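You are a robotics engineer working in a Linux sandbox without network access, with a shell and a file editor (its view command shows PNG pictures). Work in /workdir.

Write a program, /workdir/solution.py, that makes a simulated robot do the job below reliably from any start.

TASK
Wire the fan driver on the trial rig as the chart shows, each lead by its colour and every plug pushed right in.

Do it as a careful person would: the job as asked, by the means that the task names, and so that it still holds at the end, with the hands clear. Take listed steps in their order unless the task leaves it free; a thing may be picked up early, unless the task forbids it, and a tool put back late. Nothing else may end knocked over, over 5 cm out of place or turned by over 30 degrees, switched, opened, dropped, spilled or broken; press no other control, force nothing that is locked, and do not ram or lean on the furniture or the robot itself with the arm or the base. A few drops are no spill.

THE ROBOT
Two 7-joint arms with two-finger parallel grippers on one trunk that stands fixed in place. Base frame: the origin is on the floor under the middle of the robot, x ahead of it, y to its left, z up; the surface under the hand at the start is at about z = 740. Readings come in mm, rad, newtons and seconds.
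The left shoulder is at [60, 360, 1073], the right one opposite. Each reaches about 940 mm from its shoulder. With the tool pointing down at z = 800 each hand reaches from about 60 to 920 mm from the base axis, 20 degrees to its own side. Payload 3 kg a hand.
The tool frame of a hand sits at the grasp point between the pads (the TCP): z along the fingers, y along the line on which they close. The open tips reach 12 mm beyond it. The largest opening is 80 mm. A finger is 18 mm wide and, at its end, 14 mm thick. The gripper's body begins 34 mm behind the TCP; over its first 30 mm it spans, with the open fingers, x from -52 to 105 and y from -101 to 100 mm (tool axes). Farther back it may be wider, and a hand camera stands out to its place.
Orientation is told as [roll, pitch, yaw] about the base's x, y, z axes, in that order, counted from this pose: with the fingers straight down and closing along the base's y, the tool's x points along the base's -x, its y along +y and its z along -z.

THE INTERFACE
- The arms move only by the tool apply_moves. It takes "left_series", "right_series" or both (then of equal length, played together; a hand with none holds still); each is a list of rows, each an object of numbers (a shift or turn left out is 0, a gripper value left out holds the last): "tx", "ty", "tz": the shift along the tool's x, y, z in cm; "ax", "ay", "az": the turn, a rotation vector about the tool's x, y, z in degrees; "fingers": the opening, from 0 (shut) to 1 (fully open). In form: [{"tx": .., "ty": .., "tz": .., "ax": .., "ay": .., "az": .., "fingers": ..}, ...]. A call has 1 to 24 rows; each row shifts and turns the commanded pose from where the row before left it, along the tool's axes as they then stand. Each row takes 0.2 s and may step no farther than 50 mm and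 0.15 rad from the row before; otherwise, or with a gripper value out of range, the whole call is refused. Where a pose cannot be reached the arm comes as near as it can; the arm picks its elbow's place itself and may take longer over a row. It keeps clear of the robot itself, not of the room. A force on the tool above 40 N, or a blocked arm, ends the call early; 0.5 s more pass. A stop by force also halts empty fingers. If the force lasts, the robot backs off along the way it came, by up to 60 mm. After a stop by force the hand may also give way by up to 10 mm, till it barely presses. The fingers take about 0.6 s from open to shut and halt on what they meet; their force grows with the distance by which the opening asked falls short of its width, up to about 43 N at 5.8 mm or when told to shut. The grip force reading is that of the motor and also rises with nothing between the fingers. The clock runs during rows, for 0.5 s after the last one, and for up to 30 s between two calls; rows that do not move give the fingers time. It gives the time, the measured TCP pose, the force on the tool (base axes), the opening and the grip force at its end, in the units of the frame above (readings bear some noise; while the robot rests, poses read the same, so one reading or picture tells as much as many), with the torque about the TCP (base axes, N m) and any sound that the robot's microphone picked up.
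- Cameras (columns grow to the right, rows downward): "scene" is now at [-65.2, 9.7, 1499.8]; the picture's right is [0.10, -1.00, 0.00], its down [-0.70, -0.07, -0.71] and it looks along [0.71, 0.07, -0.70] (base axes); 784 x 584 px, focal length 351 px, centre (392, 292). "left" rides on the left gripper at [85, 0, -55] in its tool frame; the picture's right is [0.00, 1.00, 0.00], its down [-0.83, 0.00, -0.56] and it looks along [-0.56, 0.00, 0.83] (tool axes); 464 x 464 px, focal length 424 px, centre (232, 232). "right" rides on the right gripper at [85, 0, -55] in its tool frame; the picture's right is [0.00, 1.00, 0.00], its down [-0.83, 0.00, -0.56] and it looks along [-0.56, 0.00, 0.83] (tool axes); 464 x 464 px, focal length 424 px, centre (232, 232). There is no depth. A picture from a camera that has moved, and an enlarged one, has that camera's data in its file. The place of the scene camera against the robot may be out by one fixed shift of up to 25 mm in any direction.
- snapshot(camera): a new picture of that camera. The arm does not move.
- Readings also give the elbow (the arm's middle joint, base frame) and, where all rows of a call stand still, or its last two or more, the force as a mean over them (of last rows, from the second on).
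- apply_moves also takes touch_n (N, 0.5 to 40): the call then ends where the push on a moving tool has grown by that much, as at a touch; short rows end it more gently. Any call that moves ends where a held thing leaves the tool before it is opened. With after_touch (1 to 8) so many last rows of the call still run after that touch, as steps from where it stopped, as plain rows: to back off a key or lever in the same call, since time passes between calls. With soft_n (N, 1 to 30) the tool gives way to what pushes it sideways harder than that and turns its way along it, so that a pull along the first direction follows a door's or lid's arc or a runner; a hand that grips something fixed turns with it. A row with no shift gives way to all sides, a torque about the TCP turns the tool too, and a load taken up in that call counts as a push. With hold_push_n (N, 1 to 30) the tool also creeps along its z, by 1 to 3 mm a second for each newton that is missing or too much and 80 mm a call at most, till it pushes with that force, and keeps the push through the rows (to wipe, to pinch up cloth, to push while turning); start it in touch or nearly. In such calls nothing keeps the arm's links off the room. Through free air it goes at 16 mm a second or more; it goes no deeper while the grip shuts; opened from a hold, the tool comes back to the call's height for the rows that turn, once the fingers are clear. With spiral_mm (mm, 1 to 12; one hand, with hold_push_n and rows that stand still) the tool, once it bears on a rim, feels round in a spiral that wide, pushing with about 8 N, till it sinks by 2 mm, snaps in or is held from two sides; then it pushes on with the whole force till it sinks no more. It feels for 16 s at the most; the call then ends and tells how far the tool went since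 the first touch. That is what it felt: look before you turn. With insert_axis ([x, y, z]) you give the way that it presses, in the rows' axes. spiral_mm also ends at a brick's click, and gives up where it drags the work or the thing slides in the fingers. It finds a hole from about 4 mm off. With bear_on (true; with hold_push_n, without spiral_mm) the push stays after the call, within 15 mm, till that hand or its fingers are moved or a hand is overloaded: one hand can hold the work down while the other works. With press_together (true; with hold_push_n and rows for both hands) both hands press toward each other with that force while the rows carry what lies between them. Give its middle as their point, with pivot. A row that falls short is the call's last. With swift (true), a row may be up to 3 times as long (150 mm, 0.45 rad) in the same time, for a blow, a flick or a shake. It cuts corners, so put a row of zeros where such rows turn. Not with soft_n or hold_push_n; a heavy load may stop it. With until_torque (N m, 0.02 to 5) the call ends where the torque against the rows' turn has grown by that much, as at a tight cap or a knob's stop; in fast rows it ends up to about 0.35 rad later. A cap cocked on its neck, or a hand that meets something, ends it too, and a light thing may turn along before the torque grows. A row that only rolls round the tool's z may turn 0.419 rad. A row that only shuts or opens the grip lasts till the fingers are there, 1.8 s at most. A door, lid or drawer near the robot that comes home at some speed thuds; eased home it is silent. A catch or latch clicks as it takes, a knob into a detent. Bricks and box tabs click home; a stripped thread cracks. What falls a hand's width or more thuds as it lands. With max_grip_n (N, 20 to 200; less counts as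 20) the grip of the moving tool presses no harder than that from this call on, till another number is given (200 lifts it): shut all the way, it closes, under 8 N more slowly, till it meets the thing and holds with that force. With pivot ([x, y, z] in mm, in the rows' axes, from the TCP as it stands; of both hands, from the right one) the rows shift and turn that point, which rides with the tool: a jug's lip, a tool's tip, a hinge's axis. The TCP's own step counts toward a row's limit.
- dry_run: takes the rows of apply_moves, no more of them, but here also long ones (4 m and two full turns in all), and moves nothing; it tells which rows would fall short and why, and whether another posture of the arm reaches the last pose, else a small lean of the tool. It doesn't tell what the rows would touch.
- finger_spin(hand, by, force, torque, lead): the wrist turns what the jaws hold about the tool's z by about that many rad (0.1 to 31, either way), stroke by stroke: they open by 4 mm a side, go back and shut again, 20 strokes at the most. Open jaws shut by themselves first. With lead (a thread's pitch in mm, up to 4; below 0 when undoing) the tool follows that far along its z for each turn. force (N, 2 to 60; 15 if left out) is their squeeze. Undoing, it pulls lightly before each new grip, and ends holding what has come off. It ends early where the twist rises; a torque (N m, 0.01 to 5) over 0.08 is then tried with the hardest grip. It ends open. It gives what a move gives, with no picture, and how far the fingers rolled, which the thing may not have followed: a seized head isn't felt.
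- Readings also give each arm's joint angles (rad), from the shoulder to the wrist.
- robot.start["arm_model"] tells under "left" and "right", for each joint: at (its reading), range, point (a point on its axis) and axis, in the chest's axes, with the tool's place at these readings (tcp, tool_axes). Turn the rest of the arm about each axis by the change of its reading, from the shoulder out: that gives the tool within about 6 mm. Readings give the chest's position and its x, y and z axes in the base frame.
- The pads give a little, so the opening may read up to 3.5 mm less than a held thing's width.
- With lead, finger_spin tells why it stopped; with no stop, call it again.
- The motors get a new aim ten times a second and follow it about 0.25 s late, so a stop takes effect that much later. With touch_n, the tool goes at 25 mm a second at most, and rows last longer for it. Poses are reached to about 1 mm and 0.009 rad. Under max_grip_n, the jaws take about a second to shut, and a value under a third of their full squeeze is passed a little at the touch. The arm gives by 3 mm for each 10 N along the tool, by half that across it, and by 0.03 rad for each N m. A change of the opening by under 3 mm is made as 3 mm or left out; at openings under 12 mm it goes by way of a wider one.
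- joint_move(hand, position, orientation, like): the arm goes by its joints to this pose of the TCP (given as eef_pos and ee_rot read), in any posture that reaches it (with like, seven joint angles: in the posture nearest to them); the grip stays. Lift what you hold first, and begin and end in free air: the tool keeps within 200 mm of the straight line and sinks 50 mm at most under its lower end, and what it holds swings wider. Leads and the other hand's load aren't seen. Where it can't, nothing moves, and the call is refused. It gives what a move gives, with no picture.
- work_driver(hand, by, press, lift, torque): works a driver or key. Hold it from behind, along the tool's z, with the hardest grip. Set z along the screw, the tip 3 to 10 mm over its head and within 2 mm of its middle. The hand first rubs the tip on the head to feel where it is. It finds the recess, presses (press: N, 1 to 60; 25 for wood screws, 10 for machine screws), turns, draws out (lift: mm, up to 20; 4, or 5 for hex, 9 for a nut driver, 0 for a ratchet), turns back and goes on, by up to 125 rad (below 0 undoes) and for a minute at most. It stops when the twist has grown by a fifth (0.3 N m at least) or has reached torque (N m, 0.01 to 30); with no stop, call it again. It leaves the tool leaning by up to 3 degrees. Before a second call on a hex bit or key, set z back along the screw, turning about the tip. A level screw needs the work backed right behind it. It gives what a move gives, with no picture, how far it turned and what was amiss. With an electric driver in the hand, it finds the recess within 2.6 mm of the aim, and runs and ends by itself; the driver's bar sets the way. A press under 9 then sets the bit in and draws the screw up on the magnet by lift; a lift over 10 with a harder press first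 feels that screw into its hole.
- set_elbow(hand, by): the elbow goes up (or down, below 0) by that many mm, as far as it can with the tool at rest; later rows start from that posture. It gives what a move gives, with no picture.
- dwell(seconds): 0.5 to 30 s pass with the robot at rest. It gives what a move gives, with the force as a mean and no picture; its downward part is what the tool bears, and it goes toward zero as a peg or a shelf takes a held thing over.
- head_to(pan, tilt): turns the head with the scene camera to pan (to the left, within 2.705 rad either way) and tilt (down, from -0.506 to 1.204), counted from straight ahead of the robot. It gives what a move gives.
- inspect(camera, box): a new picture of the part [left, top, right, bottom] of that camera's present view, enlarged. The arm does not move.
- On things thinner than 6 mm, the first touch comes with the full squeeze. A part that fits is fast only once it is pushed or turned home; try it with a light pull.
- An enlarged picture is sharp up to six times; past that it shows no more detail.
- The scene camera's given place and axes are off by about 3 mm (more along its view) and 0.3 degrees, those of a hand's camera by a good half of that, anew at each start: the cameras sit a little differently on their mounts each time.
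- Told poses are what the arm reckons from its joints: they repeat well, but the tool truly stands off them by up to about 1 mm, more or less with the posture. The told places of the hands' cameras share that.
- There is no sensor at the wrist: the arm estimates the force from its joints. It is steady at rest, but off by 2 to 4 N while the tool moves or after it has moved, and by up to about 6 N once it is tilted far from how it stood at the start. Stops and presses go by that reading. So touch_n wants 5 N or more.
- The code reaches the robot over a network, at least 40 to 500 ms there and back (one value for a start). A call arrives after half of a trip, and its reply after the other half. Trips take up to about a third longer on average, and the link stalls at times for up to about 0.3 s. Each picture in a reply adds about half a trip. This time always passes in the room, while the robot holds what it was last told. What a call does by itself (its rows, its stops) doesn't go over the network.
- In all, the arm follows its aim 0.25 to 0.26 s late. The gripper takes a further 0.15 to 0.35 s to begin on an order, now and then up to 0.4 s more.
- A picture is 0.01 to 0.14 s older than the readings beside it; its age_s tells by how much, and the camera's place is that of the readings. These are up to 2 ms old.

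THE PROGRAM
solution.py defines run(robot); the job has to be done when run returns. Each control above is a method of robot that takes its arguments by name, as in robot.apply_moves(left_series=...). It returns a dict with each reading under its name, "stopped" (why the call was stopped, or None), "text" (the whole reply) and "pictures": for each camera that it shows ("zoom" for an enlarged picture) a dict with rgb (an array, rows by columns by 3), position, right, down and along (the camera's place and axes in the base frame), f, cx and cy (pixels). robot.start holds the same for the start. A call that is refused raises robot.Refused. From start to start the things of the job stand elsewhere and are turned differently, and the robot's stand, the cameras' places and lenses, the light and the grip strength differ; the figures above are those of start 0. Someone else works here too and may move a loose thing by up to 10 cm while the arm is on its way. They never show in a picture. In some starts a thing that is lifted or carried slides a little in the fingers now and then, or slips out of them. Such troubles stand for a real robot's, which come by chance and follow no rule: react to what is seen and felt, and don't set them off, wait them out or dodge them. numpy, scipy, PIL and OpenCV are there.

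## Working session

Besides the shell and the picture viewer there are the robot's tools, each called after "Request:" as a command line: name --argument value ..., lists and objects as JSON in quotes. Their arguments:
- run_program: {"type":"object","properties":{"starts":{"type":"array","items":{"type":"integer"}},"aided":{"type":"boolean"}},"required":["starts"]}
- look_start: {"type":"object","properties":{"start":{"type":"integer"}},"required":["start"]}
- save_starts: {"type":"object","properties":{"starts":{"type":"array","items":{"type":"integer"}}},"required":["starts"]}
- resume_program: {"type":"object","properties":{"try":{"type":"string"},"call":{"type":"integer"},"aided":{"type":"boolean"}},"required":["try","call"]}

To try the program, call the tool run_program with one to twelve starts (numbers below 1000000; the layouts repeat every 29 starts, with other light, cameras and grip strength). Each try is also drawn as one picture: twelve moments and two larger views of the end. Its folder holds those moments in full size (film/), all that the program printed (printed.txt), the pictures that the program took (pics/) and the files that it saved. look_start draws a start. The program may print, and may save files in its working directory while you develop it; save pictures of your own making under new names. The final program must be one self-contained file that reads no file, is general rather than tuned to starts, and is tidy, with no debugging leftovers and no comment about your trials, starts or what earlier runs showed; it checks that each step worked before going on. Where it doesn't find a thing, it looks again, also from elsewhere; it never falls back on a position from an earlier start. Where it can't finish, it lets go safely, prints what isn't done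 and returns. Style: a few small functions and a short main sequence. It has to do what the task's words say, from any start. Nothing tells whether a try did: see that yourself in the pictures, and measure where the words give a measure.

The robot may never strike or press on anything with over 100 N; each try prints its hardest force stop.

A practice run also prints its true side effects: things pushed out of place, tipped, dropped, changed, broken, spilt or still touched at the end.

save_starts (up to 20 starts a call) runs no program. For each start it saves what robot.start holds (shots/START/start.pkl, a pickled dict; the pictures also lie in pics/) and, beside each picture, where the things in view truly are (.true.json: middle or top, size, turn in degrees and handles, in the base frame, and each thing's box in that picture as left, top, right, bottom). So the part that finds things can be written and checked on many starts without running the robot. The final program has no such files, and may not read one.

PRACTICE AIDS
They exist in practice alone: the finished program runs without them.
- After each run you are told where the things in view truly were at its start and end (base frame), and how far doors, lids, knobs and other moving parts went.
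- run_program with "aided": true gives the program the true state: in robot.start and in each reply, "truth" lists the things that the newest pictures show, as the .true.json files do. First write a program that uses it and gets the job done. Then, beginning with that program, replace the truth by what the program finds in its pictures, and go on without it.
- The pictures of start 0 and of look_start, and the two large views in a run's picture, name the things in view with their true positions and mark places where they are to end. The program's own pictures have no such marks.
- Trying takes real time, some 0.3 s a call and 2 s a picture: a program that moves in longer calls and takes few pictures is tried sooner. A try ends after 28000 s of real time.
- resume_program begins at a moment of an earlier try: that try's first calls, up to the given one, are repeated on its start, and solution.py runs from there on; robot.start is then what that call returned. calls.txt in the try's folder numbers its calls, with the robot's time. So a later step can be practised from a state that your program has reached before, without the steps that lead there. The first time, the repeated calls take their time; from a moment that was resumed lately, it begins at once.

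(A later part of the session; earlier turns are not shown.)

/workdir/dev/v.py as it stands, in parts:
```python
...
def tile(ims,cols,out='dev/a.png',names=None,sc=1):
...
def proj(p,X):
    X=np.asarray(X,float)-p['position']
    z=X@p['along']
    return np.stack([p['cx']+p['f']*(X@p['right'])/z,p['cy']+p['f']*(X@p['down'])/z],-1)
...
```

View /workdir/dev/a.png

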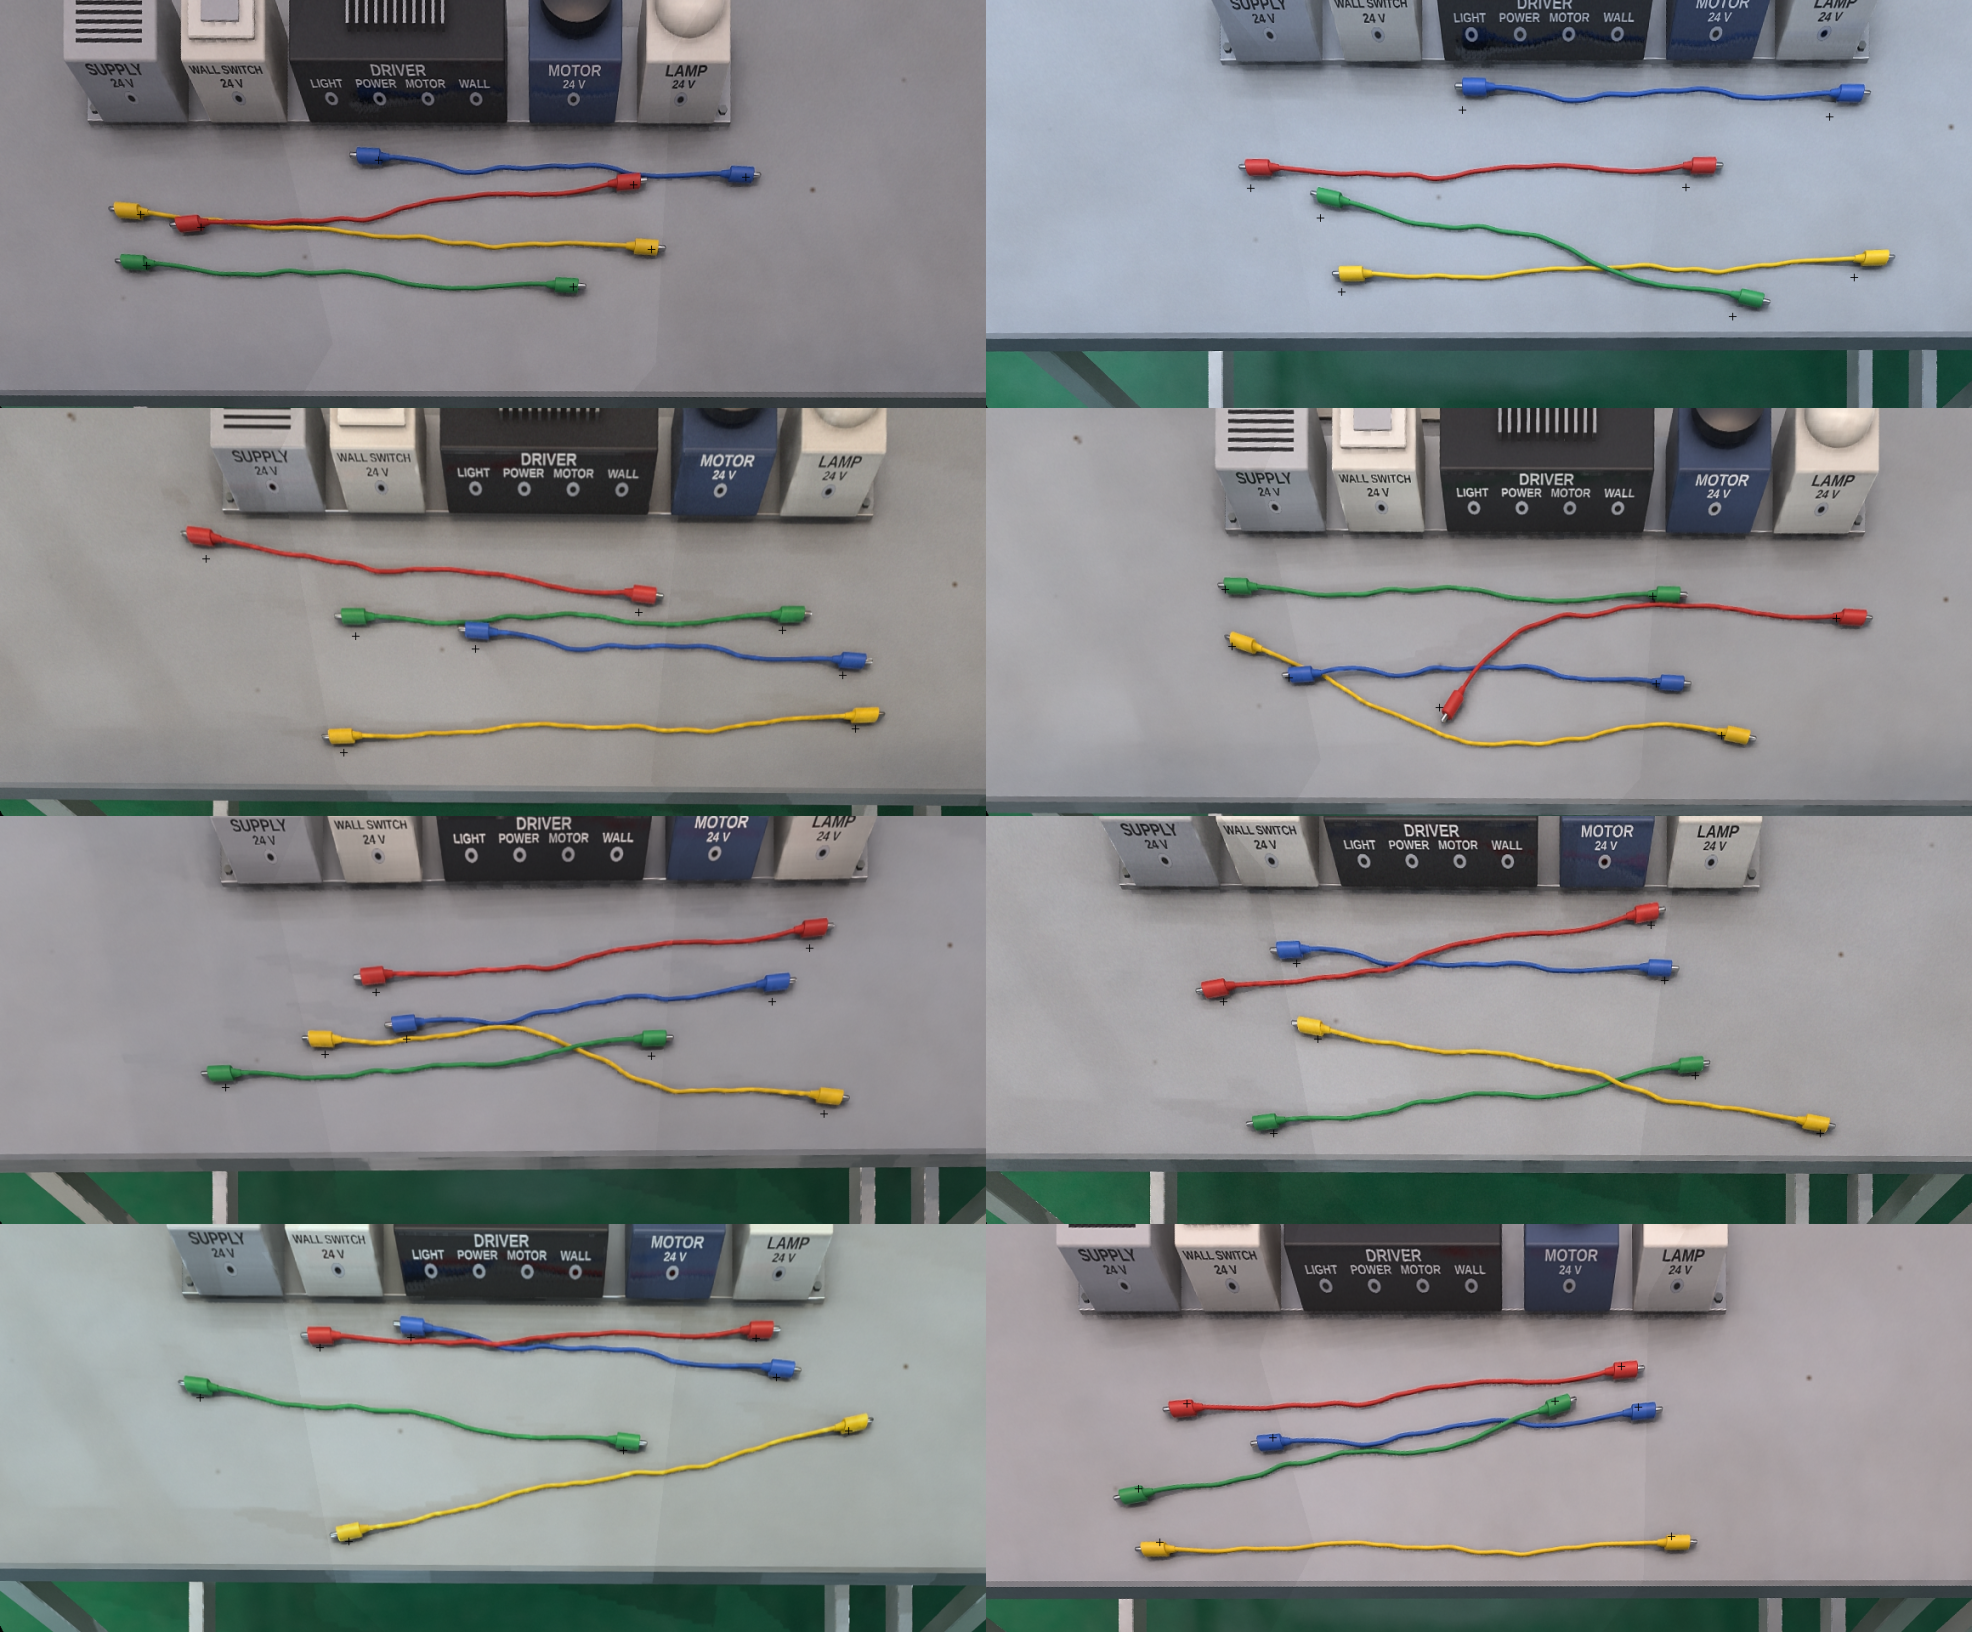

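```bash
cd /workdir; cat runs/007_start0/printed.txt | cut -c1-260 | head -40; cat runs/010_start0/printed.txt | cut -c1-330 | head -30; python3 - <<'E'
import sys; sys.path.insert(0,'dev')
from v import *
import json
P=pickle.load(open('runs/006_start0/P.pkl','rb'))
names=['pre','pre2','down','upz','front','frontz','near','nearz']
tile([P[n][0]['rgb'] for n in names],4,'dev/a.png',names)
for n in names: print(n,P[n][1]['right'][0],P[n][0]['f'])
zs=[]
for s in range(29):
    T=json.load(open(f'shots/{s}/pics/000_scene.true.json'))['things']
    zs.append([int(t['centre'][2]) for t in T if 'plug' in t['name']])
print(zs)
E
```

```text
[660.4  67.5 773.4]
(0, 0, 0) {} [0. 0. 0.] [660.4, 67.5, 773.4] [-0.002, -0.349, 0.002] [-0.8, 0.6, -1.0] [-0.15, 0.05, 0.18] None 26.8 []
(0, 0, 0) {} [0. 0. 0.] [660.4, 67.5, 773.4] [-0.002, -0.349, 0.002] [-0.7, 0.6, -0.9] [-0.15, 0.07, 0.18] None 27.6 []
(0, 0, 9) {} [-0.5  0.4  8.5] [659.9, 67.9, 781.9] [-0.003, -0.347, 0.001] [-0.5, 0.7, 0.9] [-0.04, 0.13, -0.06] None 28.5 []
(0, 0, 0) {} [0.1 0.3 0.5] [660.0, 68.2, 782.4] [-0.001, -0.349, 0.002] [-0.7, 0.4, 0.2] [0.01, 0.09, 0.0] None 29.4 []
(0, 0.5, 0) {} [ 0.   0.  -0.1] [660.0, 68.2, 782.3] [-0.003, -0.349, 0.002] [-0.6, 0.4, 0.4] [0.02, 0.11, 0.0] None 30.2 []
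(0, 0.5, 0) {} [0.1 1.1 0. ] [660.1, 69.3, 782.3] [-0.003, -0.349, 0.002] [-0.4, 0.2, -0.1] [0.04, 0.07, 0.08] None 31.0 []
(0, 0.5, 0) {} [ 0.   0.  -0.1] [660.1, 69.3, 782.2] [-0.001, -0.349, 0.002] [-0.2, 0.4, -0.1] [0.02, 0.09, 0.08] None 31.8 []
(0, -0.5, 0) {} [0.  0.  0.1] [660.1, 69.3, 782.3] [-0.001, -0.349, 0.002] [-0.3, 0.3, -0.1] [0.03, 0.08, 0.09] None 32.6 []
(0, -0.5, 0) {} [-0.1 -1.4 -0.2] [660.0, 67.9, 782.1] [-0.001, -0.349, 0.002] [-0.8, 0.5, -0.4] [0.05, 0.1, 0.06] None 33.5 []
(0, -0.5, 0) {} [0.1 0.1 0.1] [660.1, 68.0, 782.2] [-0.001, -0.349, 0.002] [-0.8, 0.5, -0.4] [0.05, 0.09, 0.07] None 34.3 []
(0, 0, 0.3) {} [-0.1  0.   0. ] [660.0, 68.0, 782.2] [-0.003, -0.349, 0.002] [-0.8, 0.5, -0.2] [0.06, 0.09, 0.07] None 35.1 []
(0, 0, 0.3) {} [0.1 0.  0. ] [660.1, 68.0, 782.2] [-0.003, -0.349, 0.002] [-0.8, 0.5, -0.3] [0.05, 0.1, 0.07] None 35.9 []
(0, 0, -0.3) {} [0. 0. 0.] [660.1, 68.0, 782.2] [-0.001, -0.349, 0.002] [-0.8, 0.5, -0.3] [0.06, 0.09, 0.08] None 36.7 []
(0, 0, -0.3) {} [0. 0. 0.] [660.1, 68.0, 782.2] [-0.003, -0.349, 0.002] [-0.8, 0.5, -0.4] [0.05, 0.09, 0.07] None 37.6 []
(-10, 0, 0) {} [-9.7 -0.9 -0.3] [650.4, 67.1, 781.9] [-0.003, -0.349, 0.002] [0.6, 0.0, -0.2] [0.07, 0.11, 0.03] None 38.5 []
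(10, 0, 0) {} [8.8 1.2 0.2] [659.2, 68.3, 782.1] [-0.004, -0.347, 0.003] [-0.8, 0.7, 0.1] [-0.05, 0.08, 0.07] None 39.3 []
(-10, 0, 0) {} [-8.7 -1.   0.5] [650.5, 67.3, 782.6] [-0.002, -0.349, 0.001] [0.1, 1.6, 0.2] [-0.14, 0.04, 0.04] None 40.1 []
(10, 0, 0) {} [ 9.2  0.6 -0.4] [659.7, 67.9, 782.2] [-0.003, -0.347, 0.004] [-2.3, 1.1, -0.1] [-0.09, -0.08, 0.07] None 41.0 []
(16, 0, 0) {} [16.5  0.2 -0.5] [676.2, 68.1, 781.7] [-0.002, -0.349, 0.002] [-1.0, 0.2, 0.5] [0.03, -0.08, 0.05] None 42.4 []
a [('green plug', [547.0, 461.0, 747.0], 2.0, 90), ('green plug', [682.0, 68.0, 773.0], 89.0, 90)]
(2, 0, 0) {} [ 2.1 -0.1  0. ] [678.3, 68.0, 781.7] [-0.002, -0.349, 0.002] [-1.1, 0.6, 0.0] [0.07, -0.01, 0.06] None 43.4 []
(2, 0, 0) {} [ 2.2 -0.3  0.4] [680.5, 67.7, 782.1] [-0.002, -0.349, 0.002] [-1.1, 1.1, -0.1] [-0.09, 0.0, -0.08] None 44.2 []
b1 [('green plug', [547.0, 461.0, 747.0], 2.0, 90), ('green plug', [687.0, 68.0, 773.0], 89.0, 90)]
(2, 0, 0) {} [ 1.4  0.4 -0.5] [681.9, 68.1, 781.6] [-0.004, -0.348, 0.002] [-3.5, 0.9, 0.1] [-0.17, -0.01, 0.02] None 45.2 []
(2, 0, 0) {} [0.5 0.1 0. ] [682.4, 68.2, 781.6] [-0.004, -0.346, 0.003] [-6.9, 0.3, 1.0] [-0.17, 0.06, 0.01] None 46.0 []
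b3 [('green plug', [547.0, 461.0, 747.0], 3.0, 90), ('green plug', [688.0, 68.0, 773.0], 89.0, 90)]
(2, 0, 0) {} [0.3 0.  0.1] [682.7, 68.2, 781.7] [-0.004, -0.344, 0.002] [-12.9, -1.8, 2.2] [-0.2, 0.09, -0.04] None 47.0 []
(2, 0, 0) {} [2.7 0.7 0.9] [685.4, 68.9, 782.6] [-0.003, -0.346, 0.002] [-10.7, -1.6, 2.6] [-0.11, 0.08, 0.02] None 47.9 []
b5 [('green plug', [547.0, 461.0, 747.0], 3.0, 90), ('green plug', [691.0, 69.0, 774.0], 90.0, 90)]
(2, 0, 0) {} [0.4 0.1 0.1] [685.8, 69.0, 782.7] [-0.005, -0.346, 0.002] [-15.0, -3.4, 5.0] [-0.09, 0.12, -0.03] None 48.9 []
(2, 0, 0) {} [ 0.7 -0.2  0. ] [686.5, 68.8, 782.7] [-0.003, -0.342, 0.004] [-18.6, -1.8, 4.4] [-0.1, 0.08, 0.03] None 49.9 []
b7 [('green plug', [547.0, 461.0, 747.0], 3.0, 90), ('green plug', [692.0, 69.0, 774.0], 89.0, 90)]
(2, 0, 0) {} [ 3.3 -0.1  0.1] [689.8, 68.7, 782.8] [-0.003, -0.344, 0.004] [-17.1, -2.7, 4.4] [0.03, -0.11, 0.12] None 50.9 ['heard: snap']
(2, 0, 0) {} [ 0.8  0.  -0.2] [690.6, 68.7, 782.6] [-0.005, -0.342, 0.004] [-20.9, -3.6, 4.5] [-0.04, -0.07, 0.01] None 51.7 []
b9 [('green plug', [547.0, 461.0, 747.0], 3.0, 90), ('green plug', [696.0, 69.0, 774.0], 90.0, 90)]
(2, 0, 0) {} [0. 0. 0.] [690.6, 68.7, 782.6] [-0.005, -0.34, 0.003] [-26.2, -5.6, 5.5] [-0.05, -0.05, 0.01] None 52.7 []
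(2, 0, 0) {} [0.1 0.1 0. ] [690.7, 68.8, 782.6] [-0.007, -0.335, 0.005] [-31.8, -7.7, 7.2] [-0.08, 0.03, 0.0] None 53.5 []
c [('green plug', [547.0, 461.0, 747.0], 3.0, 90), ('green plug', [696.0, 69.0, 774.0], 90.0, 90)]
0 0 0 [675.5  68.8 782.1] -> [690.7, 68.8, 782.9] [-0.009, -0.321, -0.004] [-1.6, 0.7, -0.1] dt 6.5 7.1 stopped in row 3 (right hand): it sank and bears again, or is held from two sides; the commanded pose is now the measured one ['the right tool went since the first touch: [7.7, -0.4, 0.5]', 'heard: snap', 'stopped in row 3 (ri
   rest [690.7, 68.8, 782.9] [-2.0, 0.5, 0.5] (array([696.,  69., 774.]), np.float64(0.0), 89)
   pull 690.7 4.7 None   pull 690.6 12.4 None   pull 687.7 15.6 None   pull 679.8 -0.4 pop   pull 676.2 -0.1 None   pull 673.2 -0.5 None
1 1.5 0 [676.5  70.7 781.9] -> [690.9, 69.2, 782.6] [-0.035, -0.316, -0.001] [-0.8, 0.0, 0.6] dt 7.1 8.9 stopped in row 3 (right hand): it sank and bears again, or is held from two sides; the commanded pose is now the measured one ['the right tool went since the first touch: [8.8, -1.1, 0.5]', 'heard: snap', 'stopped in row 3 (r
   rest [690.9, 69.2, 782.5] [0.1, 0.2, 0.9] (array([696.,  69., 774.]), np.float64(0.0), 90)
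   pull 690.9 9.0 None   pull 689.7 12.1 None   pull 684.6 4.7 None   pull 679.3 -0.2 pop   pull 676.0 -0.4 None   pull 673.1 0.7 None
2 0 2 [676.   69.1 784.6] -> [691.1, 68.8, 782.7] [-0.01, -0.316, -0.002] [-1.0, 0.0, 1.0] dt 5.1 6.8 stopped in row 3 (right hand): it sank and bears again, or is held from two sides; the commanded pose is now the measured one ['the right tool went since the first touch: [8.5, -0.5, -0.8]', 'heard: snap', 'stopped in row 3 (rig
   rest [691.1, 68.8, 782.7] [-0.7, 0.6, 0.5] (array([696.,  69., 774.]), np.float64(0.0), 90)
   pull 691.0 9.8 None   pull 690.2 14.1 None   pull 687.3 14.3 None   pull 678.9 -1.7 pop   pull 676.7 0.4 None   pull 673.3 0.1 None
3 -2 -2 [675.7  67.1 779.7] -> [687.5, 69.3, 779.8] [0.005, -0.312, -0.028] [-1.5, 0.3, 0.5] dt 15.0 18.2 stopped in row 3 (right hand): it sank and bears again, or is held from two sides; the commanded pose is now the measured one ['the right tool went since the first touch: [5.1, 1.2, -0.2]', 'stopped in row 3 (right hand): it
   rest [687.5, 69.3, 779.8] [-1.4, 0.0, 1.4] (array([692.,  69., 772.]), np.float64(-2.7263109939062655), 95)
   pull 687.5 4.1 None   pull 682.9 0.0 None   pull 678.7 -0.8 None   pull 675.8 1.2 None   pull 673.0 -1.0 None   pull 670.1 0.6 None
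4 3.5 0 [675.9  72.  781.8] -> [688.2, 68.9, 777.5] [-0.01, -0.327, -0.009] [-2.4, 0.1, 0.5] dt 6.8 9.9 stopped in row 3 (right hand): it sank and bears again, or is held from two sides; the commanded pose is now the measured one ['the right tool went since the first touch: [6.2, -3.6, -4.0]', 'stopped in row 3 (right hand): it 
   rest [688.2, 68.9, 777.5] [-1.7, 0.4, 1.1] (array([692.,  69., 770.]), np.float64(0.0), 101)
   pull 688.1 7.3 None   pull 683.0 0.6 None   pull 679.5 1.0 None   pull 676.7 0.0 None   pull 673.6 -0.8 None   pull 670.8 -0.6 None
5 0 -4 [676.5  68.8 778.6] -> [688.8, 69.3, 776.4] [-0.014, -0.319, -0.01] [-8.0, 0.2, -1.3] dt 17.8 28.4 None ['the right tool went since the first touch: [4.3, -0.2, -1.4]']
   rest [688.8, 69.3, 776.4] [-8.3, 0.1, -1.2] (array([692.,  69., 770.]), np.float64(0.0), 103)
   pull 688.8 0.1 None   pull 688.4 7.6 None   pull 683.1 -0.4 None   pull 679.8 0.4 None   pull 677.4 1.0 None   pull 674.4 0.5 None
pre [523.2 -28.5 815.7] 424.2
pre2 [523.6 -30.1 767.3] 424.2
down [522.7 -28.3 755.9] 424.2
upz [523.  -28.6 815.7] 1230.2
front [621.6  67.5 800.2] 424.2
frontz [621.6  67.5 800.2] 1230.2
near [660.   68.3 781.8] 424.2
nearz [660.   68.3 781.8] 1230.2
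[[747, 747, 747, 747, 747, 747, 747, 747], [747, 747, 747, 747, 747, 747, 747, 747], [747, 747, 747, 747, 747, 747, 747, 747], [747, 747, 747, 747, 747, 747, 747, 747], [747, 747, 747, 747, 747, 747, 747, 747], [747, 747, 747, 747, 747, 747, 747, 747], [747, 747, 747, 747, 747, 747, 747, 747], [747, 747, 747, 747, 747, 747, 747, 747], [747, 747, 747, 747, 747, 747, 747, 747], [747, 747, 747, 747, 747, 747, 747, 747], [747, 747, 747, 747, 747, 747, 747, 747], [747, 747, 747, 747, 747, 747, 747, 747], [747, 747, 747, 747, 748, 747, 747, 747], [747, 747, 747, 747, 747, 747, 747, 747], [747, 747, 747, 747, 747, 747, 747, 747], [747, 747, 747, 747, 747, 747, 747, 747], [747, 747, 747, 747, 747, 747, 747, 747], [747, 747, 747, 747, 747, 747, 747, 747], [747, 747, 747, 747, 747, 747, 747, 747], [747, 747, 747, 747, 747, 747, 747, 747], [747, 747, 747, 747, 747, 747, 747, 747], [747, 747, 747, 747, 747, 747, 747, 747], [747, 747, 747, 747, 747, 747, 747, 747], [747, 747, 747, 747, 747, 747, 747, 747], [747, 747, 747, 747, 747, 747, 747, 747], [747, 747, 747, 747, 747, 747, 747, 747], [747, 747, 747, 747, 747, 747, 747, 747], [747, 747, 747, 747, 747, 747, 747, 747], [747, 747, 747, 747, 747, 747, 747, 747]]
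```

View /workdir/dev/a.png

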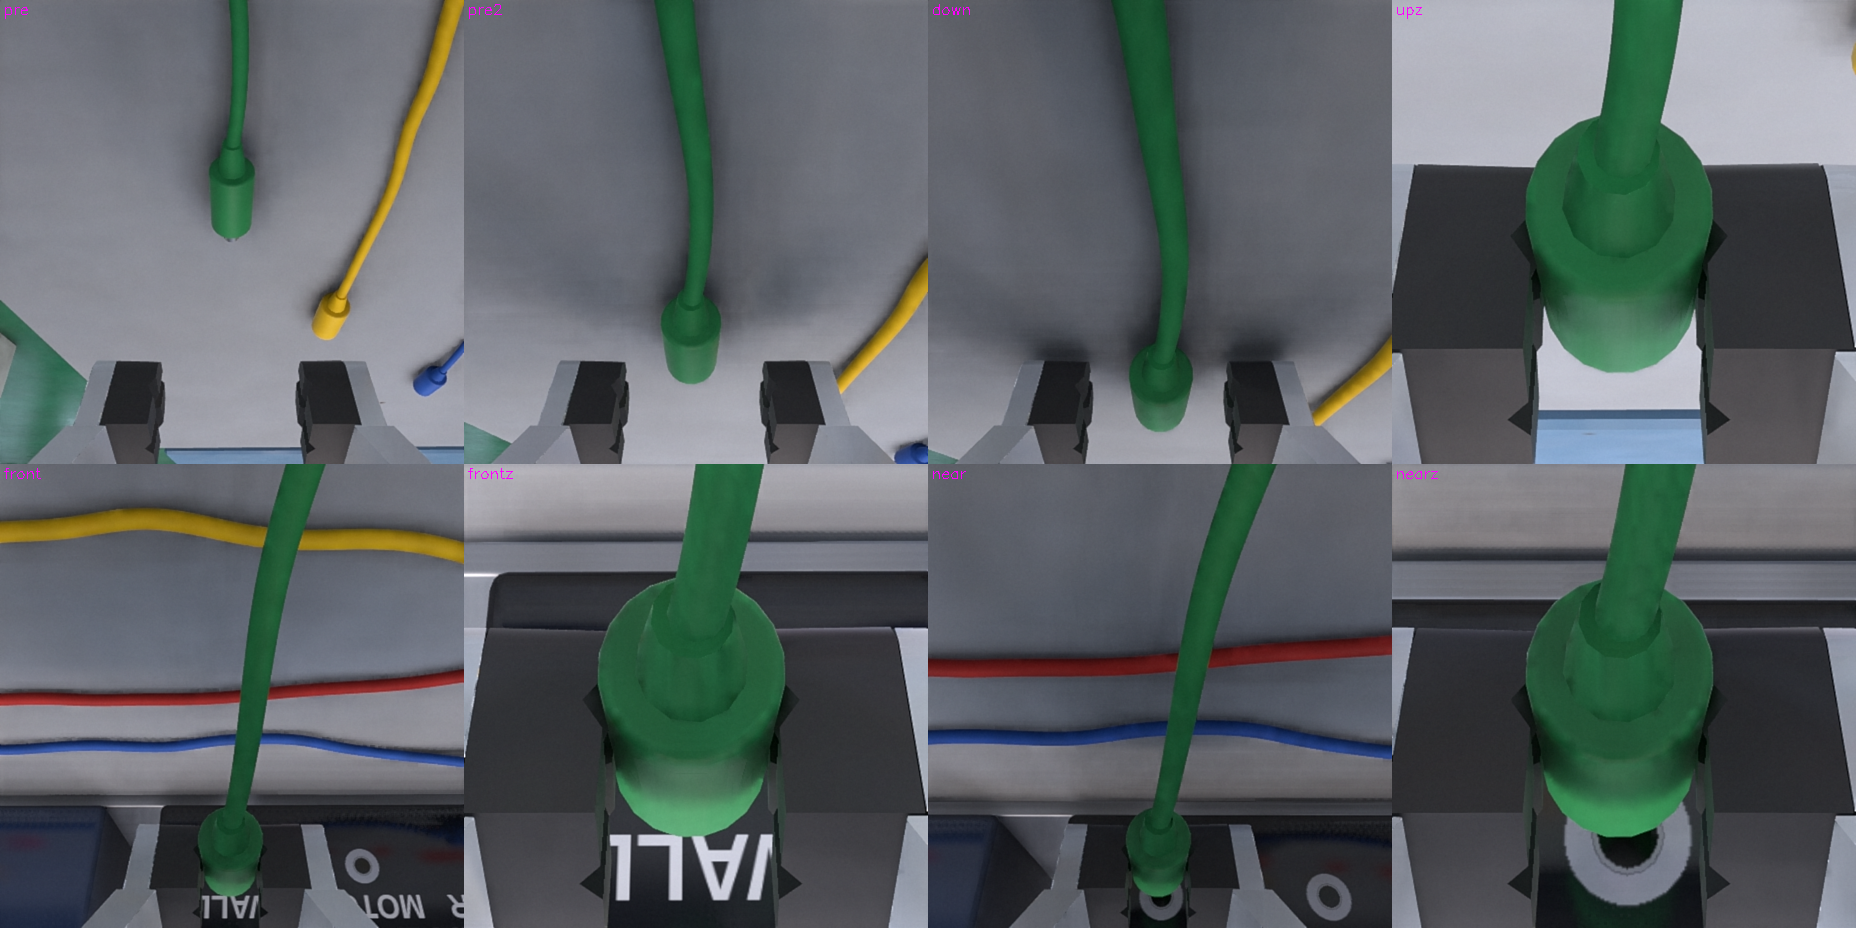

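```bash
cd /workdir; python3 - <<'E'
import sys; sys.path.insert(0,'dev')
from v import *
ims=[]
for s in range(0,29):
    P=pickle.load(open(f'shots/{s}/start.pkl','rb'))['pictures']['scene']
    Y,Z=np.meshgrid(np.arange(500,-400,-2.),np.arange(1150,700,-2.))
    q=(proj(P,np.stack([np.full_like(Y,900),Y,Z],-1))-.5).astype(np.float32)
    ims.append(cv2.remap(P['rgb'],q[...,0],q[...,1],cv2.INTER_CUBIC))
tile(ims[:24],4,'dev/a.png',list(range(29)))
E
ls runs/004_start0/pics runs/005_start0/pics runs/002_start1/pics
```

```text
runs/002_start1/pics:
000_left.json
000_left.png
000_right.json
000_right.png
000_scene.json
000_scene.png

runs/004_start0/pics:
000_left.json
000_left.png
000_right.json
000_right.png
000_scene.json
000_scene.png
003_zoom.json
003_zoom.png
004_zoom.json
004_zoom.png
005_zoom.json
005_zoom.png
006_zoom.json
006_zoom.png
007_scene.json
007_scene.png
009_right.json
009_right.png
010_zoom.json
010_zoom.png
013_right.json
013_right.png
014_zoom.json
014_zoom.png
016_left.json
016_left.png
017_scene.json
017_scene.png

runs/005_start0/pics:
000_left.json
000_left.png
000_right.json
000_right.png
000_scene.json
000_scene.png
003_right.json
003_right.png
005_right.json
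005_right.png
008_right.json
008_right.png
010_right.json
010_right.png
012_right.json
012_right.png
015_right.json
015_right.png
018_left.json
018_left.png
021_left.json
021_left.png
023_left.json
023_left.png
025_left.json
025_left.png
030_left.json
030_left.png
031_zoom.json
031_zoom.png
032_right.json
032_right.png
035_left.json
035_left.png
036_zoom.json
036_zoom.png
```

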